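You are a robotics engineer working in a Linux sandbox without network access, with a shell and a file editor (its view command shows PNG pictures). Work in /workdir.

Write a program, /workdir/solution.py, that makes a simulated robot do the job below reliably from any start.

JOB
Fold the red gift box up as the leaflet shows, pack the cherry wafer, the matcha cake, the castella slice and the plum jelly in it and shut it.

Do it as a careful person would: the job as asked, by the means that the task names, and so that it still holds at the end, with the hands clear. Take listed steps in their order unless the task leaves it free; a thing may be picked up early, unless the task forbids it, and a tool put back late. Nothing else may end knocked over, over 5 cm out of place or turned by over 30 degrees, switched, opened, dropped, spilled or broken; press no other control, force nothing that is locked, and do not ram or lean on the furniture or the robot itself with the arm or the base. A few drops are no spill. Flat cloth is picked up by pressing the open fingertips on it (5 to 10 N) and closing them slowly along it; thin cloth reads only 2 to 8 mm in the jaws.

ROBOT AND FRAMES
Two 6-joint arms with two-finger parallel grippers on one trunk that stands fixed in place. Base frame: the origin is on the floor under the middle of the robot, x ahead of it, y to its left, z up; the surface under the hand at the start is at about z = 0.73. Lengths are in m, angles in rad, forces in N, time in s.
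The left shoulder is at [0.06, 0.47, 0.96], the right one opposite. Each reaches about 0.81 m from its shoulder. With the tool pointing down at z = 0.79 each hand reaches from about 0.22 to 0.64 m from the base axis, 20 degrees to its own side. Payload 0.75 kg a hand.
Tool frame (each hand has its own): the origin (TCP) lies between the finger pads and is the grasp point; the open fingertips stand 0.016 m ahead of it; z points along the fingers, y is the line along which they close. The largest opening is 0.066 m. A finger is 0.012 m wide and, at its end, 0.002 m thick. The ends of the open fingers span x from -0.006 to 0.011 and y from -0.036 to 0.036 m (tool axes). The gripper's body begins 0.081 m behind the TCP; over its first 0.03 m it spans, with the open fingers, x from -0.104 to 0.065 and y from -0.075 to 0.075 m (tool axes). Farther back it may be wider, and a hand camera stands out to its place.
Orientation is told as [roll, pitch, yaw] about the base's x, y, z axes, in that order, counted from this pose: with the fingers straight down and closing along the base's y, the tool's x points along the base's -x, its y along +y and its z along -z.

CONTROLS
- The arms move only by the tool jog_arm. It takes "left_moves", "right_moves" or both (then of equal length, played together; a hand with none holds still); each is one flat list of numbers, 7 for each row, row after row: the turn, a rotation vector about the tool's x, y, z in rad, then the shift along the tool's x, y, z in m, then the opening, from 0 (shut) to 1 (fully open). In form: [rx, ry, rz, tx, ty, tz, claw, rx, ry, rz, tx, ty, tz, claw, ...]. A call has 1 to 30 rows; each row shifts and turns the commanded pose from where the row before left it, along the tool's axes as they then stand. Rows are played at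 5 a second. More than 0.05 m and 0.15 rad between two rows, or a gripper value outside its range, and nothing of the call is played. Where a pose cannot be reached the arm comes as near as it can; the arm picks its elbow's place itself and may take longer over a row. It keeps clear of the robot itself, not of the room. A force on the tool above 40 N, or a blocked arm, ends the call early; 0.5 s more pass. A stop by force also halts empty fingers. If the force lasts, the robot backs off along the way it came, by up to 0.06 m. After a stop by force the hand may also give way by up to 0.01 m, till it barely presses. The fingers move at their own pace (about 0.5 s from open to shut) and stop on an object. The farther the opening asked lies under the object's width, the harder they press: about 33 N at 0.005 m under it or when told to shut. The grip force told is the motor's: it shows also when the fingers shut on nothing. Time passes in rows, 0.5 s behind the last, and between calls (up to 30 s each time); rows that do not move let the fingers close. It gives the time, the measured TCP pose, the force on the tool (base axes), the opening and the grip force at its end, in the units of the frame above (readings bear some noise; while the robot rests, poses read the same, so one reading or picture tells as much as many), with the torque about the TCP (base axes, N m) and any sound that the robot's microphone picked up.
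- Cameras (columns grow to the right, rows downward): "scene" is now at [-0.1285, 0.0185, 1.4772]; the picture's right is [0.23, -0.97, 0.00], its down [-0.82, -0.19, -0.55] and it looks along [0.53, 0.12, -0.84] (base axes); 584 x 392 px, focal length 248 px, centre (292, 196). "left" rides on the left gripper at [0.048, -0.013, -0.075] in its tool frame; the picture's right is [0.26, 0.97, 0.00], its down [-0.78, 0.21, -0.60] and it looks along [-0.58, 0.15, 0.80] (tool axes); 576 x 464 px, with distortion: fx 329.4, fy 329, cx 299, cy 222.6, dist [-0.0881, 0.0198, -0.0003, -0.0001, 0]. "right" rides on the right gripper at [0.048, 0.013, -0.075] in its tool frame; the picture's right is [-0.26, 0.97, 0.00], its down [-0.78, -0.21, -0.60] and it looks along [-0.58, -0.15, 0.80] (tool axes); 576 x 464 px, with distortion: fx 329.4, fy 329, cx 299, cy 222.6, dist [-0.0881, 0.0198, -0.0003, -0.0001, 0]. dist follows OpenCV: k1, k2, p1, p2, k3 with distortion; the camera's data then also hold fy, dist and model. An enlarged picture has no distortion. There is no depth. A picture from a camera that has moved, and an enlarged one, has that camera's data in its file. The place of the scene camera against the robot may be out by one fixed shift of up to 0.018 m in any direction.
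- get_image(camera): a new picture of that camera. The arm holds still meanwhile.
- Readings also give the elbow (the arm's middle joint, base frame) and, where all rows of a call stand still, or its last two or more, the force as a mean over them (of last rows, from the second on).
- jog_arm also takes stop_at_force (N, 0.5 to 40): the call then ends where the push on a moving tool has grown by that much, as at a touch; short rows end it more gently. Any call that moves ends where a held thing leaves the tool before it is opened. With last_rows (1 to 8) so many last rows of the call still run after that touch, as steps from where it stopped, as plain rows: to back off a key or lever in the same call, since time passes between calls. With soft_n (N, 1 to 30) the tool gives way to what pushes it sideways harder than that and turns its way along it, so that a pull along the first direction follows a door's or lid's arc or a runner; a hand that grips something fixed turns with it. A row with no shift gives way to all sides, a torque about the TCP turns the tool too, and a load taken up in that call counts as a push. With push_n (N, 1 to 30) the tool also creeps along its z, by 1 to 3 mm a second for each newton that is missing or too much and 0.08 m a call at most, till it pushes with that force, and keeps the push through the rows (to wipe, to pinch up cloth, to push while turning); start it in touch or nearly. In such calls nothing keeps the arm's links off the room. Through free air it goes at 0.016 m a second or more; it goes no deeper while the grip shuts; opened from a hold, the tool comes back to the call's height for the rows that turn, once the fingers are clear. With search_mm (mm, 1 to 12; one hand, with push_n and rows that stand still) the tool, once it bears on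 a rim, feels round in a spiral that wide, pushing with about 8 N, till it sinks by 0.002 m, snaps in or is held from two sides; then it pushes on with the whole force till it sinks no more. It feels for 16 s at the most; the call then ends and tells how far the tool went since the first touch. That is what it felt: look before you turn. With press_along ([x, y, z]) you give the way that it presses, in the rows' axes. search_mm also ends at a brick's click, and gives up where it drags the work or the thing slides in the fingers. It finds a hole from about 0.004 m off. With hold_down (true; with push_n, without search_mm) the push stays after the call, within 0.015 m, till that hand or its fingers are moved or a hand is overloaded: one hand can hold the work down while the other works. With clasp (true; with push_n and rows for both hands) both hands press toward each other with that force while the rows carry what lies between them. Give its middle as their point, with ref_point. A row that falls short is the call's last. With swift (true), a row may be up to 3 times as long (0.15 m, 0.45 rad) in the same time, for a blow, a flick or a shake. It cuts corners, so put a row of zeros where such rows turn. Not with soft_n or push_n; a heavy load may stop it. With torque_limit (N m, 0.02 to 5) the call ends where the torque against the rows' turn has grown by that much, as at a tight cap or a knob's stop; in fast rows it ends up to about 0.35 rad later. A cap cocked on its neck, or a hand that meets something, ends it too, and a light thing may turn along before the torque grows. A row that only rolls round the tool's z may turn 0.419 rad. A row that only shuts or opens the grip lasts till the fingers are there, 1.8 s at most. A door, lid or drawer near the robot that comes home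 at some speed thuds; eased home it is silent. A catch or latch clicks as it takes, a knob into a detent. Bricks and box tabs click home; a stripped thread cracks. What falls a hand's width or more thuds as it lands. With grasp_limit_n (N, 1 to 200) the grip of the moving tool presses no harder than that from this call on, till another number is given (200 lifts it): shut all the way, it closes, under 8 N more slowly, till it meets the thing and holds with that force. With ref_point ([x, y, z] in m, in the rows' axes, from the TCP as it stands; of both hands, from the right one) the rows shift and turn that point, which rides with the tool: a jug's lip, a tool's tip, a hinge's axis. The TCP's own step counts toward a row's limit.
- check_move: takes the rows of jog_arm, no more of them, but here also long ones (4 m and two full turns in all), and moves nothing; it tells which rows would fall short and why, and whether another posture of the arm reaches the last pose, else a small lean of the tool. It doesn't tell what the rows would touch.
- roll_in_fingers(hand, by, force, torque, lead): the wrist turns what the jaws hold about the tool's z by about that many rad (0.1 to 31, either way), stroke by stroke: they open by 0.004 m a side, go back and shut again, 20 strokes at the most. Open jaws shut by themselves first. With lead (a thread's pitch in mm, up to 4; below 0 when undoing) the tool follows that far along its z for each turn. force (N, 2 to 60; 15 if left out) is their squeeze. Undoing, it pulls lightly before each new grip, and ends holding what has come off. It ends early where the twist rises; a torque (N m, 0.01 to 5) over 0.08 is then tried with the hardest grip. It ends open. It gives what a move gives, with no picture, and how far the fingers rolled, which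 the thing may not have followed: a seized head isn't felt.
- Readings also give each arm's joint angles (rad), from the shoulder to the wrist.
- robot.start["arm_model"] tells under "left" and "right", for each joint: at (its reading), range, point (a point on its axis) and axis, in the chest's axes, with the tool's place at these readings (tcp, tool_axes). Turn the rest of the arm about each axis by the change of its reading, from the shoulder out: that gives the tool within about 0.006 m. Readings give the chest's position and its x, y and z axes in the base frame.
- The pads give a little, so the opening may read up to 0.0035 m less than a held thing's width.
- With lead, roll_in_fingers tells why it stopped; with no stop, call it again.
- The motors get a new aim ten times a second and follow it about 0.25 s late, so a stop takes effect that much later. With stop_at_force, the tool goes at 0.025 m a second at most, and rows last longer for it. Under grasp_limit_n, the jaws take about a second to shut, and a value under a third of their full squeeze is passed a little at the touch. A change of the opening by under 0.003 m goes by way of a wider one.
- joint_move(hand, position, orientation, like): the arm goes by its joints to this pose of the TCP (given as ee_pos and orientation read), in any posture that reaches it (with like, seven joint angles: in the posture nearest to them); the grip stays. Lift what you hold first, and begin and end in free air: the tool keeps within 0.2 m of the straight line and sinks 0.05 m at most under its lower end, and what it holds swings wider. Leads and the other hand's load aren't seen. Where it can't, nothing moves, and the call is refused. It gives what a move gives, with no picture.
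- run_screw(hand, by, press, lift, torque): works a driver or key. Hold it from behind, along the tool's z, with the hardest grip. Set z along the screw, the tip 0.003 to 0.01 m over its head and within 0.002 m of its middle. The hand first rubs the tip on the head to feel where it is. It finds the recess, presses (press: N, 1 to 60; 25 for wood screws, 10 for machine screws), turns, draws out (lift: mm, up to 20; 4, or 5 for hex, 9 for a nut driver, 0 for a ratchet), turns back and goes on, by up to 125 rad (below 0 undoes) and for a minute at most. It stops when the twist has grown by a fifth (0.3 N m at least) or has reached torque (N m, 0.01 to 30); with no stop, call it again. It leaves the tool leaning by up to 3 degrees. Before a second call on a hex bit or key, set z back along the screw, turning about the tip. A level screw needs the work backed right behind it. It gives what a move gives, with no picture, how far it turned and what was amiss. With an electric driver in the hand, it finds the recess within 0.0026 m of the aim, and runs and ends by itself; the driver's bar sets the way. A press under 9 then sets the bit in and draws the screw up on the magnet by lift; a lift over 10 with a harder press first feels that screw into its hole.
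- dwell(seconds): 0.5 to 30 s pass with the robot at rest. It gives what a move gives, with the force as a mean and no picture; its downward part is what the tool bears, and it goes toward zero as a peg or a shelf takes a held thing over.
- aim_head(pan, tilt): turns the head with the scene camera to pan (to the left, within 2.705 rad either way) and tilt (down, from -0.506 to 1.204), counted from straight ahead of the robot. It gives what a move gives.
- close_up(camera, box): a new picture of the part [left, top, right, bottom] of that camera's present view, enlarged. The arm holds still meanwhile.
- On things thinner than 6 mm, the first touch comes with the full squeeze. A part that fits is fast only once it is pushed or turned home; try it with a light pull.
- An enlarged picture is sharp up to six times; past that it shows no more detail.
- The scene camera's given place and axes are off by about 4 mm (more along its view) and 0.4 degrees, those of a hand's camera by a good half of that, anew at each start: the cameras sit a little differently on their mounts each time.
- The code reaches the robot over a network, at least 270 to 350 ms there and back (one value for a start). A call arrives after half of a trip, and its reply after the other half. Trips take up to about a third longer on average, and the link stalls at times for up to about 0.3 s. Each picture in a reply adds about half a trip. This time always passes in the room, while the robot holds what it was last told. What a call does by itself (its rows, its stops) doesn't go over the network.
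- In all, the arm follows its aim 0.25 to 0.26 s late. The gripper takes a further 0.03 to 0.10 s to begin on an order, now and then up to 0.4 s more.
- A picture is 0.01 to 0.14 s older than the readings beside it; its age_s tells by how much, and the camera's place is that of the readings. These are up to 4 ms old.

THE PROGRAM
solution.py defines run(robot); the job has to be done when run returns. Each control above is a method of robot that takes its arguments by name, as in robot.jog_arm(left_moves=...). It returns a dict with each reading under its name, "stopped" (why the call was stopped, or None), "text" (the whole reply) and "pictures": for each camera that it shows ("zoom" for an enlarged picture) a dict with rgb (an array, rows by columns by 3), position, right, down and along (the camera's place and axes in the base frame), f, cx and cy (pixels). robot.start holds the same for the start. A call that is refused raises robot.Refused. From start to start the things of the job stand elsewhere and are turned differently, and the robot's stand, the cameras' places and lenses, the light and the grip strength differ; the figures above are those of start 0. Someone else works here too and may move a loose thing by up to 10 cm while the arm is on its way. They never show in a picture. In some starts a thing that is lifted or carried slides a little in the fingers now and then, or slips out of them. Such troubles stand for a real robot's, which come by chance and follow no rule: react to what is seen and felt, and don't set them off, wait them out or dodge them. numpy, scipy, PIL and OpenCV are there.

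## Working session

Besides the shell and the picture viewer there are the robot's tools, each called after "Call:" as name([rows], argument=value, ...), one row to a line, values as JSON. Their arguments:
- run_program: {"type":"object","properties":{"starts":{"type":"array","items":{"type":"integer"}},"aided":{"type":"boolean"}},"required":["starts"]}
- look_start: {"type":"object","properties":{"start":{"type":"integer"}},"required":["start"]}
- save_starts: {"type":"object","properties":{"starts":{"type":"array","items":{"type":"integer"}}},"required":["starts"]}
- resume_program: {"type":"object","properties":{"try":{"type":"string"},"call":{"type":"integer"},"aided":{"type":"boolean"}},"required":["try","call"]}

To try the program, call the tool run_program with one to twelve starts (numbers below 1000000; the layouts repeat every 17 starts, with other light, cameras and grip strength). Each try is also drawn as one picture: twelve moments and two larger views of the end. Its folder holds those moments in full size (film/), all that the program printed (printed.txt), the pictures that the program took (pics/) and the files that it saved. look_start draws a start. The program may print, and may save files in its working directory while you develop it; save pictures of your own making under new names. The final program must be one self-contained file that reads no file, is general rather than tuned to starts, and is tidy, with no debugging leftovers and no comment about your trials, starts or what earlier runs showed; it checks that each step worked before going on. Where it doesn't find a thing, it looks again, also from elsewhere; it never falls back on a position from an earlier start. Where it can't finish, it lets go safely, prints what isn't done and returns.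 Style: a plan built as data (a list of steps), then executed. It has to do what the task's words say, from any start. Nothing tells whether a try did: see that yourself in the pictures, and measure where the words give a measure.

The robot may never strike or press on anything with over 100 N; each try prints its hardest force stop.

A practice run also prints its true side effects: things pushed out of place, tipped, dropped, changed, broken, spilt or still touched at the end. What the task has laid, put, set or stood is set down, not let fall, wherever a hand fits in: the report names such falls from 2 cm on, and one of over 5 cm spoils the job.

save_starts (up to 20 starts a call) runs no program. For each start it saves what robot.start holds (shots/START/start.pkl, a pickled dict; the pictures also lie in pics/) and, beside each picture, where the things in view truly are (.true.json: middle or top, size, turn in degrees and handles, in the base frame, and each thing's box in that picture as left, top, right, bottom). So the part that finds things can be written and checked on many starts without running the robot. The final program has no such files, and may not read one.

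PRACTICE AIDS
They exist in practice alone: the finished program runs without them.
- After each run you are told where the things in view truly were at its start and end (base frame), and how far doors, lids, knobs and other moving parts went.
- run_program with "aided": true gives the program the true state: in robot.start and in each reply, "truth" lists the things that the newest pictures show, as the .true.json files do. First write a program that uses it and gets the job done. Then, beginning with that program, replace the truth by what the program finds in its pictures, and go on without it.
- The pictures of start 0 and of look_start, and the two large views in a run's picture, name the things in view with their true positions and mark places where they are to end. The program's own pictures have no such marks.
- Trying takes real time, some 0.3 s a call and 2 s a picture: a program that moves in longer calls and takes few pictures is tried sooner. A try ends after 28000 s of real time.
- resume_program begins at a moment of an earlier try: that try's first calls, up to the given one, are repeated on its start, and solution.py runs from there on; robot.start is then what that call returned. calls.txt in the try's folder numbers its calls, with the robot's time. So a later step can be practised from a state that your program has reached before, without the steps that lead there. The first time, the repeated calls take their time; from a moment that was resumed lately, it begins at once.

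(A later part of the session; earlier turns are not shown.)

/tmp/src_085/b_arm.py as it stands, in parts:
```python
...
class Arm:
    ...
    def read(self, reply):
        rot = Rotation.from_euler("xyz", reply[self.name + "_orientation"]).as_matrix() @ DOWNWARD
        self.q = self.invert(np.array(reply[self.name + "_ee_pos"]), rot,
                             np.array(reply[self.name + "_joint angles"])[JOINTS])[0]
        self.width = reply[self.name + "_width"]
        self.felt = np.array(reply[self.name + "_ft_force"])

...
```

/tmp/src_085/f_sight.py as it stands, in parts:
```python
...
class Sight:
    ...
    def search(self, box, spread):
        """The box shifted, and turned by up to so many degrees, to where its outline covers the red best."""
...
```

```bash
cd /workdir; for s in 102 109 105 110; do echo "=== $s"; n=$(grep -n "== shut the lid" runs/085_start$s/log.txt | head -1 | cut -d: -f1); sed -n "$n,\$p" runs/085_start$s/log.txt | python3 -c "
import sys,re
for l in sys.stdin:
    l=l.rstrip()
    if l.startswith(('LOC','Could','  ')): print(l[:130]);continue
    ang=[(re.search(r'[; ] ?%s (-?[\d.]+)'%k,l) or [0,'?'])[1] for k in ('back wall','; lid','lid flap')]
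    print(l.split(' box ')[0][:110],ang)
"; done
```

```text
=== 102
== shut the lid 1615 #624  ['41.4', '?', '52.8']
  place 7.4 -> 0.2 [  0.36   -0.04  -20.001]
  slide ('far side', -40, 1, 15, 'right') 0.0
LOC [362. -39. -21.] mis 0.008 err [ 0.6  1.  -0.2] iw 85+6
  staged 0.3 [('l', 1, 0), ('r', 1, -20)]
astride 1677 #638  l lag [ 5.5  8.2 -2.4] w61.9 ['90.7', '?', '52.3']
flap 1682 #639  l lag [ 0.2 -2.1 -0.3] w62.2 r lag [-0.3 -1.5  1. ] w0.0 ['89.3', '?', '60.3']
tuck FORCED 1683 #640  l lag [-3.  -1.8 -1.1] w62.2 r lag [ 0.1 -2.9 -0.2] w0.0 ['88.2', '?', '60.3']
tuck FORCED 1684 #641  l lag [-2.8 -1.7 -1.1] w62.2 r lag [ 0.  -2.  -0.6] w0.0 ['87.8', '?', '60.2']
tuck FORCED 1685 #642  l lag [-2.6 -1.8 -0.6] w62.2 r lag [ 0.1 -1.8 -0.5] w0.0 ['87.6', '?', '60.2']
tuck FORCED 1686 #643  l lag [-4.3 -7.5  0.1] w61.9 r lag [-0.  -1.7 -0.3] w0.0 ['87.4', '?', '60.2']
tuck FORCED 1688 #644  l lag [-3.7 -8.1 -2.3] w61.9 r lag [ 0.  -2.  -0.7] w0.0 ['88.1', '?', '60.7']
tuck FORCED 1689 #645  l lag [-4.9 -7.8 -2.4] w62.1 r lag [-0.2 -1.2  3.6] w0.0 ['87.4', '?', '58.1']
off 1691 #647  l lag [ -6.7 -11.4  -2. ] w61.9 r lag [ 1.  -1.6  0.3] w0.0 ['90.6', '?', '?']
down 1701 #652  l lag [-2.6 -6.3  2.9] w62.4 ['89.6', '?', '?']
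LOC [359. -44. -22.] mis 0.018 err [ -9.2 -17.7   4. ] iw 86+5 *bw 81-21 *lid 54-9 *flap 34-1 nbe 89+5 nw 96-7 fw 97+6
LOC [364. -50. -21.] mis 0.021 err [ -4.4 -24.    4.4] iw 86+5 *bw 81-58 *lid 54+32 *flap 34-3 *ns 90-7 *nbe 89+12 *nw 96-8 *fs 91
LOC [365. -51. -21.] mis 0.021 err [ -3.5 -24.    4.5] iw 86+5 *bw 81-59 *lid 54+33 *flap 34-5 *ns 90-8 *nbe 89+11 *nw 96+4 *fs 91
Could not yet shut the lid: the pictures don't show it done.
== shut the lid 1708 #661  ['?', '?', '?']
  staged 0.1 [('r', 'far side', 1, 25), ('l', -30, -1, -45)]
flap 1752 #667  r lag [ 0.6 -0.2  1.5] w2.0 l lag [ 0.3  2.1 -5.3] w2.0 ['?', '?', '?']
held 1761 #669  r lag [0.9 0.6 1.6] w1.9 l lag [ 3.6 -3.7 -0.3] w1.9 ['?', '?', '87.7']
LOC [359. -41. -17.] mis 0.013 err [ 4.8 -2.1 -0.1] iw 86+5 *bw 37-13 *lid 40+15 *flap 38-8 ns 90-6 nbe 89+1 nw 95-5 fs 90+6 fw 97
Could not yet shut the lid: the pictures don't show it done.
== shut the lid 1779 #677  ['?', '?', '37.7']
  staged 0.6 [('l', 1, 0), ('r', -1, 20)]
  crossing right [ 0.75 -0.35  2.62 -0.87  0.36 -0.07] [ 0.6   0.03  2.48 -1.46 -0.31 -0.24]
  crossed [ 0.61  0.03  2.5  -1.45 -0.3  -0.24]
astride 1806 #684  l lag [-1.6  0.3 -4.6] w61.6 ['85.7', '?', '38.2']
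flap 1811 #685  l lag [-0.8 -0.4 -3. ] w62.0 r lag [-1.  -0.5 -1.9] w0.0 ['85.1', '?', '42']
tuck 1813 #686  l lag [-0.8  0.4 -2.2] w61.7 r lag [-0.4 -0.5 -2.3] w0.0 ['84.9', '?', '65.4']
tuck 1814 #687  l lag [-0.7  0.4 -2.3] w62.0 r lag [-0.4 -1.1 -1.7] w0.0 ['84.9', '?', '75.2']
tuck 1815 #688  l lag [-0.6  0.5 -2.3] w62.0 r lag [-0.4 -0.1 -0.8] w0.0 ['84.9', '?', '88.9']
tuck 1816 #689  l lag [ 0.   0.  -2.3] w62.0 r lag [ 0.2  0.9 -0.3] w0.0 ['84.9', '?', '102.5']
tuck 1817 #690  l lag [ 1.2 -0.7 -1.6] w62.1 r lag [0.3 3.4 1.6] w0.0 ['86.4', '?', '109.4']
tuck 1818 #691  l lag [ 1.3 -1.5 -1.3] w62.2 r lag [0.8 3.  1.6] w0.0 ['87.8', '?', '111']
off 1821 #693  l lag [ -6.4 -11.4  -1.7] w62.0 r lag [0.8 0.1 0.8] w0.0 ['88.3', '?', '92.8']
  crossing right [ 0.58 -0.02  2.55 -1.28 -0.31 -0.43] [ 0.73 -0.38  2.63 -0.77  0.36 -0.18]
  crossed [ 0.73 -0.36  2.63 -0.76  0.36 -0.19]
down 1834 #700  l lag [-4.6 -3.2 -1.5] w62.1 ['87.6', '?', '84.7']
LOC [349. -46. -18.] mis 0.000 err [ 2.8 -1.  -0.1] iw 86+5 *bw 88-1 *lid 95+4 *flap 85+8 ns 90-4 fs 90+4
END cpu 239 1842 #705  ['?', '?', '84.8']
=== 109
== shut the lid 1593 #611  ['?', '?', '47.6']
  place 62.3 -> 0.4 [ 0.38 -0.    0.  ]
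  slide ('near side', -40, 1, 15, 'left') 0.0
LOC [387.  -5.  -1.] mis 0.002 err [0.3 0.4 0.2]
  place 0.9 -> 0.1 [ 0.38 -0.    0.  ]
  slide ('near side', -40, 1, 0, 'left') 0.0
LOC [388.  -5.  -1.] mis 0.002 err [0.3 0.2 0.2]
  place 0.9 -> 0.1 [ 0.38 -0.    0.  ]
  slide ('near side', -40, 1, 0, 'left') 0.0
LOC [385.  -2.  -0.] mis 0.002 err [0.  0.6 0.2]
  staged 0.2 [('r', 1, 0), ('l', 1, -20)]
astride 1682 #643  r lag [ 2.8  3.2 -0.1] w63.2 ['90.6', '?', '?']
flap 1688 #644  r lag [-1.4 -2.3  2.9] w63.6 l lag [ 3.2 -4.3  1.4] w0.2 ['90.6', '?', '54.5']
tuck 1689 #645  r lag [-4.6 -2.1 -1.3] w63.6 l lag [ 1.9 -1.2  0.6] w0.2 ['89.4', '?', '54.5']
tuck 1690 #646  r lag [-4.4 -1.9 -2.3] w64.2 l lag [ 1.9 -1.6  1.6] w0.2 ['88.5', '?', '65.5']
tuck 1691 #647  r lag [-3.7 -1.3 -2.1] w64.0 l lag [ 2.6 -2.2  1.7] w0.2 ['87.2', '?', '71.8']
tuck 1692 #648  r lag [-3.  -1.1 -2.4] w64.1 l lag [ 2.8 -1.7  1.9] w0.2 ['86.7', '?', '72.3']
tuck 1693 #649  r lag [-1.7 -0.6 -2.4] w64.4 l lag [ 3.2 -0.1  3.6] w0.2 ['86.1', '?', '73.9']
tuck 1695 #650  r lag [-0.9  1.6 -0.2] w63.5 l lag [ 8.1  0.9 16.1] w0.2 ['86.1', '?', '73.8']
tuck 1697 #651  r lag [-1.3  4.4 -3.4] w62.6 l lag [ 5.5 -0.3  6. ] w0.2 ['85', '?', '81.2']
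tuck 1698 #652  r lag [-1.2  4.5 -2.5] w63.0 l lag [6.  1.2 6.9] w0.2 ['84.9', '?', '98.3']
tuck 1700 #653  r lag [-0.3  1.8 -1.2] w62.8 l lag [5.2 4.4 6.9] w0.2 ['87.3', '?', '114.8']
tuck 1701 #654  r lag [-0.7 -2.9  1.1] w62.2 l lag [4.6 5.3 6.1] w0.2 ['90.5', '?', '122.5']
tuck 1702 #655  r lag [-2.1 -1.4  4. ] w62.1 l lag [2.7 4.4 3.7] w0.2 ['84.9', '?', '109.3']
tuck 1703 #656  r lag [-1.4 -1.1  5.2] w61.8 l lag [3.2 7.  6.5] w0.2 ['85.2', '?', '120.9']
tuck 1704 #657  r lag [-1.3 -5.2  5.2] w62.5 l lag [3.1 8.5 8.5] w0.2 ['89.9', '?', '130.1']
tuck 1706 #658  r lag [-1.4 -5.   4.7] w62.2 l lag [3.2 8.2 9.6] w0.2 ['90', '?', '131.3']
LOC [382. -22.   1.] mis 0.003 err [-0.1  0.7  0.1] *bw 50-0 *lid 45+0 *flap 83-3
Could not yet shut the lid: the flap has caught on the front wall.
== shut the lid 1721 #666  ['?', '?', '82.8']
  staged 0.4 [('r', 1, 0), ('l', 1, 0)]
astride 1744 #671  r lag [-2.9  0.3 -1.5] w63.2 ['83.8', '?', '82.7']
flap 1750 #672  r lag [-3.8 -0.6 -2. ] w61.9 l lag [ 0.6 -2.1  1.2] w0.3 ['84', '?', '82.8']
tuck 1751 #673  r lag [-3.7  0.6 -0.1] w62.0 l lag [-0.4 -2.8 -0.8] w0.3 ['85.3', '?', '82.3']
tuck 1752 #674  r lag [-3.7  0.6 -0.4] w61.8 l lag [-0.3 -2.5 -1.1] w0.3 ['85.4', '?', '82.5']
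tuck 1753 #675  r lag [-3.6  0.2  0.2] w62.5 l lag [-0.8 -0.4 -0.6] w0.3 ['86.3', '?', '94.3']
tuck 1754 #676  r lag [-3.6 -1.8  1.6] w62.4 l lag [-1.1  2.4  2. ] w0.3 ['89.2', '?', '109.4']
tuck 1755 #677  r lag [-4.1 -4.1  2.4] w62.0 l lag [-2.6  4.7  3.3] w0.3 ['90.5', '?', '116.7']
tuck 1756 #678  r lag [-4.5 -5.6  3. ] w62.0 l lag [-2.5  5.8  5. ] w0.3 ['90.5', '?', '119.5']
tuck 1758 #679  r lag [-4.8 -2.1  3.1] w62.1 l lag [-2.4  4.2  1.8] w0.3 ['83.8', '?', '105.4']
tuck 1759 #680  r lag [-4.4 -2.5  4.2] w62.0 l lag [-2.5  4.7  4.6] w0.3 ['84.6', '?', '114.4']
tuck 1760 #681  r lag [-4.  -6.2  4.5] w61.7 l lag [-2.6  6.   5.7] w0.3 ['89', '?', '122.2']
tuck 1762 #682  r lag [-4.7 -6.2  4.5] w61.8 l lag [-2.6  5.9  6.6] w0.3 ['88.7', '?', '123']
tuck 1763 #683  r lag [-5.  -3.   4.6] w62.4 l lag [-2.8  4.2  3.8] w0.3 ['83.6', '?', '109.8']
tuck 1764 #684  r lag [-4.8 -2.6  5.1] w62.4 l lag [-2.7  5.   4.8] w0.3 ['83.4', '?', '118.4']
tuck 1766 #685  r lag [-4.7 -5.4  4.2] w62.2 l lag [-2.8  5.6  4.1] w0.3 ['87', '?', '124.8']
tuck 1767 #686  r lag [-4.6 -6.5  3.7] w62.0 l lag [-2.5  6.5  5.3] w0.3 ['88.3', '?', '128.8']
LOC [381. -40.   1.] mis 0.002 err [0.  0.2 0.2] *bw 50-2 *lid 45+3 *flap 86-6
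Could not yet shut the lid: the flap has caught on the front wall.
== shut the lid 1786 #694  ['49.9', '?', '86']
  staged 0.7 [('r', 1, 0), ('l', -1, 0)]
astride 1816 #700  r lag [-3.  -0.9  0.6] w62.0 ['84.9', '?', '85.9']
flap 1821 #701  r lag [-3.2 -1.3 -0.6] w61.8 l lag [ 0.9 -0.1  1.6] w0.0 ['85', '?', '85.9']
tuck 1822 #702  r lag [-3.2 -0.2 -0.4] w62.0 l lag [ 0.3 -0.2  0.5] w0.0 ['85.6', '?', '85.9']
tuck 1823 #703  r lag [-3.1 -0.2 -0.4] w62.0 l lag [-0.4 -0.3 -0.2] w0.0 ['85.6', '?', '85.9']
tuck 1824 #704  r lag [-3.1 -0.3 -0.6] w61.8 l lag [-2.8  3.1  0.5] w0.0 ['85.4', '?', '99.2']
tuck 1825 #705  r lag [-3.1 -0.6 -0.6] w62.0 l lag [-2.7  5.2  1.3] w0.0 ['85.8', '?', '112']
tuck 1827 #706  r lag [-4.8 -2.7  0.9] w62.1 l lag [-2.7  5.9  3.4] w0.0 ['87.1', '?', '115.4']
tuck 1828 #707  r lag [-4.8 -4.9  1.7] w62.1 l lag [-2.5  6.   4.5] w0.0 ['90.5', '?', '119.4']
tuck 1830 #708  r lag [-4.3 -1.1  1.1] w62.1 l lag [-1.5  5.   1.1] w0.0 ['84.2', '?', '108.2']
tuck 1831 #709  r lag [-3.6 -0.4  1.8] w62.1 l lag [-1.5  6.1  4.1] w0.0 ['84', '?', '117.1']
tuck 1832 #710  r lag [-4.  -4.   3.1] w61.8 l lag [0.9 7.  7. ] w0.0 ['88.1', '?', '123.7']
tuck 1833 #711  r lag [-4.5 -5.5  3.5] w62.0 l lag [-0.4  5.5  6.8] w0.0 ['90.4', '?', '124.5']
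tuck 1835 #712  r lag [-5.  -1.5  1.4] w61.9 l lag [-1.9  4.2  3.7] w0.0 ['84.1', '?', '112.1']
tuck 1836 #713  r lag [-4.4 -1.1  1.6] w61.7 l lag [-1.8  4.7  5.1] w0.0 ['84.1', '?', '121.5']
tuck 1838 #714  r lag [-4.3 -4.   2.8] w62.3 l lag [-1.3  5.   4.7] w0.0 ['88', '?', '126']
tuck 1839 #715  r lag [-4.2 -5.8  3.9] w61.4 l lag [-0.1  6.6  6.9] w0.0 ['90.5', '?', '129']
LOC [379. -59.   1.] mis 0.003 err [ -0.5 -18.8  -3.3] *bw 72-23 *lid 45-0 *flap 86-3
Could not yet shut the lid: the flap has caught on the front wall.
== shut the lid 1859 #724  ['?', '?', '86.1']
  place 1.1 -> 0.2 [ 0.36  -0.04  10.001]
  slide ('near side', -40, 1, 0, 'left') 0.0
LOC [361. -21.   9.] mis 0.031 err [-3.3 22.7  0.9] bw 41+6 nbe 89-5
LOC [364. -43.   8.] mis 0.001 err [-0.5  0.3  0.3] *bw 41-1 *lid 44+1 *flap 86-4 *ns 89-0 *nbe 89-10 *nw 92+0 *fs 90-0 *fbe 89-3 
  staged 0.3 [('r', 1, -20), ('l', 1, 20)]
  crossing left [ 0.74 -0.21  2.5  -0.68  0.31  1.13] [ 0.65  0.17  2.37 -1.16 -0.3   1.82]
  crossed [ 0.66  0.17  2.38 -1.16 -0.3   1.83]
astride 1920 #742  r lag [-2.3  0.2 -3.1] w62.5 ['90.5', '?', '86.1']
flap 1925 #743  r lag [-2.4 -0.2 -3.2] w62.1 l lag [-1.5  0.5 -0.5] w0.3 ['90.5', '?', '87.5']
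tuck 1926 #744  r lag [-1.9  0.4 -2.1] w62.1 l lag [-3.1  0.6 -0.9] w0.3 ['90.1', '?', '89']
tuck 1927 #745  r lag [-1.8  0.4 -2.2] w62.1 l lag [-3.7  1.3 -0.4] w0.3 ['90', '?', '89.4']
tuck 1928 #746  r lag [-1.8  0.4 -2.3] w61.9 l lag [-6.6  3.2 -1.1] w0.3 ['89.5', '?', '102.3']
tuck 1929 #747  r lag [-1.8 -0.6 -1.6] w62.3 l lag [-8.5  6.5 -0.4] w0.3 ['89.1', '?', '121.3']
tuck 1930 #748  r lag [-1.7 -3.   0.5] w61.9 l lag [-8.5  8.9 -0.6] w0.3 ['90.5', '?', '125.7']
tuck 1931 #749  r lag [-2.  -4.9  1.3] w62.0 l lag [-8.9  9.   0.7] w0.3 ['90.5', '?', '127.1']
off 1934 #751  r lag [-2.5 -5.2  0.3] w62.1 l lag [0.4 0.4 0.9] w0.3 ['90.5', '?', '95.9']
  crossing left [ 0.6   0.09  2.47 -1.   -0.31  1.59] [ 0.69 -0.3   2.54 -0.58  0.36  0.99]
  crossed [ 0.69 -0.28  2.54 -0.6   0.36  1.02]
down 1946 #758  r lag [-1.2  2.  -1.1] w62.1 ['87.7', '?', '85.9']
LOC [366. -49.   7.] mis 0.000 err [ 0.8  0.2 -0.1] *bw 88-1 *lid 94+1 *flap 86+2 nbe 90-11
END cpu 239 1953 #763  ['?', '?', '86.1']
=== 105
== shut the lid 1630 #617  ['41.6', '?', '?']
  place 7.4 -> 0.1 [  0.4    -0.    -15.001]
  slide ('near side', -40, 1, 15, 'right') 0.0
LOC [399.  -0. -16.] mis 0.006 err [ 0.3  0.1 -0.3]
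  staged 0.0 [('l', 1, 0), ('r', 1, -20)]
astride 1693 #631  l lag [ 5.6  6.1 -1.8] w61.4 ['90.7', '?', '?']
flap 1698 #632  l lag [ 0.9 -2.8  0.1] w61.7 r lag [-0.7 -1.  -2.7] w0.0 ['90.5', '?', '56.6']
tuck 1699 #633  l lag [ 0.3 -2.6  0.4] w61.7 r lag [ 0.5 -1.4 -3.5] w0.0 ['86.7', '?', '56.6']
tuck 1700 #634  l lag [ 0.5 -2.1  0.3] w62.0 r lag [-0.6 -0.6 -4.2] w0.0 ['85.9', '?', '65']
tuck 1702 #635  l lag [ 1.4 -0.1 -0.2] w62.4 r lag [ 0.2 -0.4 -3.2] w0.0 ['85.9', '?', '71.9']
tuck 1702 #636  l lag [2.4 0.5 0.2] w62.7 r lag [ 0.2  0.3 -2.9] w0.0 ['85.9', '?', '72.4']
tuck 1704 #637  l lag [ 2.7  1.5 -0.7] w62.3 r lag [0.4 3.  7.1] w0.0 ['86.1', '?', '73.9']
tuck 1706 #638  l lag [5.  5.2 0.5] w62.2 r lag [ 2.8  7.1 23.5] w0.0 ['86', '?', '73.6']
tuck 1707 #639  l lag [ 3.   5.5 -4. ] w62.3 r lag [1.6 0.7 0.7] w0.0 ['85.8', '?', '74.7']
tuck 1708 #640  l lag [ 3.3  6.7 -3.7] w62.6 r lag [ 2.2 -0.1 -0.1] w0.0 ['85.8', '?', '92']
tuck 1710 #641  l lag [ 4.6  8.4 -3.1] w62.7 r lag [2.4 2.  1.4] w0.0 ['86.4', '?', '94.1']
tuck 1711 #642  l lag [ 5.1  7.8 -3.4] w63.0 r lag [2.  1.2 2.5] w0.0 ['86.9', '?', '95']
off 1714 #644  l lag [ -6.6 -11.3  -3. ] w61.9 r lag [-0.5 -0.  -1.8] w0.0 ['87', '?', '90.3']
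down 1723 #649  l lag [-3.1 -1.3 -1.2] w62.0 ['87.6', '?', '84.1']
LOC [391.  -6. -17.] mis 0.000 err [ 0.4 -0.4 -0.1] *bw 88-2 *lid 95+3 *flap 84+13
END cpu 214 1730 #654  ['87.5', '?', '84.1']
=== 110
== shut the lid 1677 #644  ['?', '?', '51.8']
  place 69.8 -> 0.6 [  0.38   -0.08  -30.002]
  slide ('far side', -40, 1, 15, 'left') 0.0
LOC [382. -82. -32.] mis 0.002 err [-0.6 -0.6  0.1] lid 0+6
  place 0.9 -> 0.4 [  0.38   -0.08  -30.002]
  staged 0.9 [('r', 1, 20), ('l', -1, 20)]
  crossing left [ 0.75 -0.35  2.62 -0.78  0.35 -0.17] [ 0.58  0.03  2.52 -1.31 -0.33 -0.41]
  crossed [ 0.59  0.04  2.53 -1.3  -0.32 -0.42]
astride 1725 #660  r lag [3.5 8.7 1. ] w61.8 ['90.7', '?', '51.3']
flap 1730 #661  r lag [-1.2 -3.5  3. ] w62.0 l lag [-1.  -0.5 -0.9] w0.0 ['89.7', '?', '56.9']
tuck FORCED 1731 #662  r lag [-2.3 -3.4  1.6] w62.0 l lag [-0.9 -0.8 -1. ] w0.0 ['86.9', '?', '56.9']
tuck FORCED 1732 #663  r lag [-2.1 -3.4  1.7] w62.0 l lag [-0.8 -0.5 -1.2] w0.0 ['86.6', '?', '56.9']
tuck FORCED 1733 #664  r lag [-1.8 -3.6  2.1] w62.0 l lag [-0.9 -0.3 -1.1] w0.0 ['86.4', '?', '56.9']
tuck FORCED 1734 #665  r lag [-2.  -4.3  2.7] w62.3 l lag [-0.8 -0.2 -1.1] w0.0 ['86.3', '?', '56.9']
tuck FORCED 1736 #666  r lag [-3.  -6.6  3.6] w62.6 l lag [-0.6 -1.3 -1. ] w0.0 ['88.9', '?', '60.8']
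tuck FORCED 1737 #667  r lag [-4.  -6.5 -1.2] w62.2 l lag [-0.3 -1.3  3.5] w0.0 ['88.6', '?', '55.1']
off 1739 #669  r lag [ -7.8 -12.6  -2.1] w62.0 l lag [-0.4 -0.8 -2.1] w0.0 ['90.6', '?', '51.1']
  crossing left [ 0.56 -0.01  2.6  -1.1  -0.36 -0.63] [ 0.7  -0.38  2.64 -0.65  0.32 -0.32]
  crossed [ 0.69 -0.37  2.64 -0.65  0.32 -0.33]
down 1753 #676  r lag [-6.  -7.4  3.2] w62.9 ['87.3', '?', '?']
LOC [376. -87. -30.] mis 0.020 err [ -7.5 -12.5   0.3] *bw 80-17 *lid 61-18 *flap 27+1 fbe 89+5 fw 96+8
LOC [373. -91. -30.] mis 0.004 err [-10.5 -16.1   0.3] *bw 80-23 *lid 61-12 *flap 27-0 *ns 89-0 *nbe 89+13 *nw 97+5 *fs 90-1 *fbe 
Could not yet shut the lid: the pictures don't show it done.
== shut the lid 1760 #683  ['?', '?', '?']
  staged 0.4 [('l', 'far side', 1, 25), ('r', -30, 1, 45)]
flap 1792 #689  l lag [ 1.2  0.5 -1.2] w1.8 r lag [-1.1  2.5 -6.7] w1.9 ['?', '?', '?']
held 1800 #691  l lag [ 0.9  1.5 -1. ] w1.8 r lag [ 0.9 -0.4  1.8] w2.2 ['?', '?', '90.4']
LOC [369. -88. -26.] mis 0.001 err [-2.9 -5.   0.2] *bw 51-8 *lid 38-0 *flap 50-2 nbe 88+14 fbe 89-1 fw 96+2
Could not yet shut the lid: the pictures don't show it done.
== shut the lid 1816 #699  ['?', '?', '49.9']
  place 1.4 -> 0.7 [  0.38   -0.08  -30.002]
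  slide ('near side', -40, 1, 0, 'left') 0.0
LOC [380. -80. -30.] mis 0.001 err [-1.4 -0.4  0.2] nbe 88+14
  place 0.7 -> 0.7 [  0.38   -0.08  -30.002]
  staged 0.7 [('r', 1, 20), ('l', 1, -20)]
  crossing left [ 0.72 -0.35  2.62 -0.79  0.35  1.31] [ 0.57  0.02  2.52 -1.33 -0.32  2.16]
  crossed [ 0.57  0.03  2.53 -1.34 -0.31  2.17]
astride 1865 #715  r lag [-2.5  0.1 -2.3] w61.9 ['89.7', '?', '?']
flap 1870 #716  r lag [-1.9 -0.6 -0.2] w61.8 l lag [-0.5 -0.5  0.2] w0.2 ['87.7', '?', '?']
tuck 1872 #717  r lag [-3.1  0.9 -2.3] w61.8 l lag [-0.5 -0.4 -0.8] w0.2 ['85.2', '?', '60.9']
tuck 1873 #718  r lag [-3.   0.9 -2.1] w62.0 l lag [-0.4 -0.7 -2. ] w0.2 ['85.3', '?', '72.5']
tuck 1874 #719  r lag [-2.8  2.1 -2. ] w62.3 l lag [ 0.6  0.5 -1.4] w0.2 ['85.3', '?', '87.4']
tuck 1875 #720  r lag [-2.5  2.5 -1.8] w62.6 l lag [2.  1.7 0.4] w0.2 ['85.2', '?', '101']
tuck 1876 #721  r lag [-2.8  3.2 -1. ] w62.6 l lag [2.2 3.3 2.6] w0.2 ['85.9', '?', '103.1']
tuck 1877 #722  r lag [-1.4  2.  -1.9] w62.6 l lag [2.1 2.5 3.9] w0.2 ['86.6', '?', '103.7']
off 1880 #724  r lag [ -8.7 -12.5  -2. ] w61.7 l lag [-0.3  0.5  0. ] w0.2 ['86.9', '?', '90.5']
  crossing left [ 0.56 -0.05  2.6  -1.1  -0.3   1.83] [ 0.69 -0.38  2.64 -0.68  0.31  1.16]
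  crossed [ 0.68 -0.37  2.64 -0.68  0.31  1.17]
down 1894 #731  r lag [-4.6 -3.8 -0.6] w62.2 ['87.5', '?', '84.8']
LOC [372. -87. -30.] mis 0.000 err [-1.1 -0.1 -0.1] *bw 88-1 *lid 95+1 *flap 85+13 nbe 89+13
END cpu 227 1901 #736  ['?', '?', '84.8']
```

```bash
cd /workdir; cat > /tmp/jm.py <<'EOF'
import glob,re,numpy as np
for d in sorted(glob.glob('/workdir/runs/08[3-9]_*')):
    try: L=open(d+'/log.txt').read().splitlines()
    except: continue
    k=0;res=[]
    for i,l in enumerate(L):
        if l.startswith('tuck') and 'FORCED' not in l:
            k+=1
            if k in (6,10,14):
                a,b=[np.array(x.split(),float) for x in re.findall(r'lag \[([^]]*)\]',l)]
                fl=re.search(r'lid flap ([\d.]+)',l);li=re.search(r'[; ] ?(?<![LR])lid ([\d.]+)',l);w=re.search(r'back wall ([\d.]+)',l)
                nxt=[m for m in L[i:] if m.startswith(('LOC','Could'))][:1]
                out=re.search(r'\*lid (\d+).*\*flap (\d+)',nxt[0]) if nxt else None
                z=a[2]+b[2];v=b[1]-a[1]
                print(d[14:],k,'zl %5.1f zf %5.1f zsum %5.1f relv %5.1f  m %5.1f'%(a[2],b[2],z,v,z-0.8*v),'wall',w and w[1],'lid',li and li[1],'flap',fl and fl[1],'->',out and out.groups())
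        else: k=0
EOF
python3 /tmp/jm.py
```

```text
083_start63 6 zl  -2.4 zf   3.7 zsum   1.3 relv  -0.9  m   2.0 wall 86.6 lid 83.9 flap 97.1 -> None
083_start64 6 zl  -0.7 zf   3.0 zsum   2.3 relv   4.9  m  -1.6 wall 90.6 lid 76.1 flap 117.4 -> None
083_start67 6 zl  -3.6 zf   3.2 zsum  -0.4 relv  -3.1  m   2.1 wall 86.7 lid 84.7 flap 96.1 -> None
083_start68 6 zl  -1.1 zf   2.1 zsum   1.0 relv   1.2  m   0.0 wall 87.8 lid 82.2 flap 109.6 -> None
083_start76 6 zl  -2.3 zf   4.3 zsum   2.0 relv  -3.2  m   4.6 wall 86.5 lid 83.6 flap 98.1 -> None
083_start77 6 zl  10.3 zf   3.8 zsum  14.1 relv   7.5  m   8.1 wall 89 lid 68.1 flap 95.4 -> None
083_start77 6 zl   9.8 zf   7.3 zsum  17.1 relv  12.8  m   6.9 wall 84.8 lid 72.6 flap None -> None
083_start77 6 zl  12.3 zf   7.9 zsum  20.2 relv  19.0  m   5.0 wall 87.3 lid 91.4 flap 2.1 -> None
083_start77 6 zl  13.8 zf   7.7 zsum  21.5 relv  20.3  m   5.3 wall 87.3 lid 91.5 flap 1.7 -> None
083_start77 6 zl   3.9 zf   2.4 zsum   6.3 relv  18.7  m  -8.7 wall 85.4 lid 75.9 flap None -> None
083_start77 6 zl  -3.4 zf   8.4 zsum   5.0 relv  22.0  m -12.6 wall 87.3 lid 91.6 flap None -> None
083_start77 6 zl   3.7 zf   0.7 zsum   4.4 relv  18.6  m -10.5 wall 85.6 lid 77 flap None -> None
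084_start81 6 zl   2.4 zf  18.5 zsum  20.9 relv  -7.6  m  27.0 wall 85.9 lid 79 flap 87.9 -> ('53', '37')
084_start81 6 zl  -1.8 zf   4.8 zsum   3.0 relv  -5.0  m   7.0 wall 86.6 lid 84.2 flap 92.4 -> ('95', '83')
084_start82 6 zl  -1.7 zf   4.4 zsum   2.7 relv  -5.4  m   7.0 wall 86.5 lid 83.2 flap 91.6 -> ('95', '85')
084_start83 6 zl  -0.4 zf   2.4 zsum   2.0 relv   5.5  m  -2.4 wall 86.5 lid 83.4 flap 114 -> ('95', '85')
084_start86 6 zl   2.2 zf  24.8 zsum  27.0 relv  -1.5  m  28.2 wall 85.8 lid 79.4 flap 84.7 -> ('53', '31')
084_start86 6 zl   1.6 zf  13.7 zsum  15.3 relv  -2.9  m  17.6 wall 86 lid 79.7 flap 90.7 -> ('80', '89')
084_start87 6 zl  -3.7 zf   3.0 zsum  -0.7 relv  -4.1  m   2.6 wall 86.6 lid 84.7 flap 91.4 -> ('95', '85')
084_start89 6 zl   2.6 zf  20.8 zsum  23.4 relv  -4.3  m  26.8 wall 85.9 lid 79.2 flap 88.4 -> ('53', '15')
084_start89 6 zl  -2.5 zf   6.9 zsum   4.4 relv   1.8  m   3.0 wall 87.2 lid 91.3 flap 5.9 -> ('55', '14')
084_start89 6 zl  -2.6 zf   7.4 zsum   4.8 relv   1.8  m   3.4 wall 87.2 lid 91.2 flap 7.8 -> ('55', '13')
084_start89 6 zl  -4.5 zf   6.5 zsum   2.0 relv   1.1  m   1.1 wall 87.2 lid 91.5 flap 4.2 -> ('56', '13')
084_start89 6 zl  -4.7 zf   7.1 zsum   2.4 relv   0.3  m   2.2 wall 87.2 lid 91.9 flap None -> ('56', '13')
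084_start89 6 zl  -5.2 zf   6.8 zsum   1.6 relv  -0.8  m   2.2 wall 87.2 lid 91.9 flap None -> ('57', '13')
084_start89 6 zl  -4.9 zf   7.1 zsum   2.2 relv  -0.2  m   2.4 wall 87.2 lid 91.8 flap None -> ('56', '13')
084_start90 6 zl   1.5 zf  12.2 zsum  13.7 relv  -5.1  m  17.8 wall 86.1 lid 79.6 flap 91.4 -> ('80', '89')
084_start91 6 zl   1.7 zf  25.9 zsum  27.6 relv  -3.8  m  30.6 wall 85.8 lid 79.5 flap 80.8 -> ('53', '32')
084_start91 6 zl   1.5 zf  13.9 zsum  15.4 relv  -5.3  m  19.6 wall 86 lid 79.7 flap 90.6 -> ('80', '89')
084_start92 6 zl  -3.4 zf   6.4 zsum   3.0 relv   0.1  m   2.9 wall 86.7 lid 85.4 flap 98.2 -> ('95', '85')
084_start94 6 zl   2.4 zf  19.8 zsum  22.2 relv  -4.8  m  26.0 wall 85.9 lid 79.6 flap 90.7 -> ('80', '89')
084_start95 6 zl   2.6 zf   6.7 zsum   9.3 relv  -4.8  m  13.1 wall 88 lid 76.9 flap 92.3 -> ('80', '89')
084_start96 6 zl  -4.0 zf   5.8 zsum   1.8 relv  -3.9  m   4.9 wall 86.7 lid 85.1 flap 91.3 -> ('95', '85')
085_start102 6 zl  -1.3 zf   1.6 zsum   0.3 relv   4.5  m  -3.3 wall 87.8 lid 80.6 flap 111 -> ('95', '85')
085_start103 6 zl  -0.2 zf   1.9 zsum   1.7 relv  -3.6  m   4.6 wall 89.2 lid 83.9 flap 93.8 -> ('95', '85')
085_start105 6 zl   0.5 zf  23.5 zsum  24.0 relv   1.9  m  22.5 wall 86 lid 80.7 flap 73.6 -> ('95', '84')
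085_start105 10 zl  -3.4 zf   2.5 zsum  -0.9 relv  -6.6  m   4.4 wall 86.9 lid 87.6 flap 95 -> ('95', '84')
085_start106 6 zl   2.3 zf   0.8 zsum   3.1 relv   2.7  m   0.9 wall 86.7 lid 85.4 flap 106.1 -> ('95', '85')
085_start107 6 zl   0.0 zf   4.9 zsum   4.9 relv   5.6  m   0.4 wall 88.9 lid 78.2 flap 110.6 -> ('95', '85')
085_start108 6 zl   1.6 zf   1.7 zsum   3.3 relv  12.8  m  -6.9 wall 90.4 lid 75.2 flap 121.5 -> ('95', '85')
085_start109 6 zl  -0.2 zf  16.1 zsum  15.9 relv  -0.7  m  16.5 wall 86.1 lid 80.5 flap 73.8 -> ('45', '83')
085_start109 10 zl   1.1 zf   6.1 zsum   7.2 relv   8.2  m   0.6 wall 90.5 lid 74.8 flap 122.5 -> ('45', '83')
085_start109 14 zl   4.7 zf   9.6 zsum  14.3 relv  13.2  m   3.7 wall 90 lid 72.1 flap 131.3 -> ('45', '83')
085_start109 6 zl   3.0 zf   5.0 zsum   8.0 relv  11.4  m  -1.1 wall 90.5 lid 72.4 flap 119.5 -> ('45', '86')
085_start109 10 zl   4.5 zf   6.6 zsum  11.1 relv  12.1  m   1.4 wall 88.7 lid 73.4 flap 123 -> ('45', '86')
085_start109 14 zl   3.7 zf   5.3 zsum   9.0 relv  13.0  m  -1.4 wall 88.3 lid 74.4 flap 128.8 -> ('45', '86')
085_start109 6 zl   1.7 zf   4.5 zsum   6.2 relv  10.9  m  -2.5 wall 90.5 lid 74.1 flap 119.4 -> ('45', '86')
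085_start109 10 zl   3.5 zf   6.8 zsum  10.3 relv  11.0  m   1.5 wall 90.4 lid 72.8 flap 124.5 -> ('45', '86')
085_start109 14 zl   3.9 zf   6.9 zsum  10.8 relv  12.4  m   0.9 wall 90.5 lid 72.1 flap 129 -> ('45', '86')
085_start109 6 zl   1.3 zf   0.7 zsum   2.0 relv  13.9  m  -9.1 wall 90.5 lid 76.4 flap 127.1 -> ('94', '86')
085_start110 6 zl  -1.9 zf   3.9 zsum   2.0 relv   0.5  m   1.6 wall 86.6 lid 83.9 flap 103.7 -> ('95', '85')
085_start111 6 zl   0.4 zf   3.5 zsum   3.9 relv  13.4  m  -6.8 wall 88.7 lid 77.2 flap 123 -> ('95', '85')
085_start112 6 zl  -3.5 zf   0.8 zsum  -2.7 relv   1.6  m  -4.0 wall 86.7 lid 84.8 flap 105.9 -> ('95', '85')
085_start114 6 zl   1.0 zf   1.0 zsum   2.0 relv   7.0  m  -3.6 wall 87 lid 80.7 flap 115.5 -> ('95', '85')
085_start118 6 zl   0.1 zf   3.2 zsum   3.3 relv   7.3  m  -2.5 wall 87.3 lid 79.7 flap 114.2 -> ('95', '85')
```

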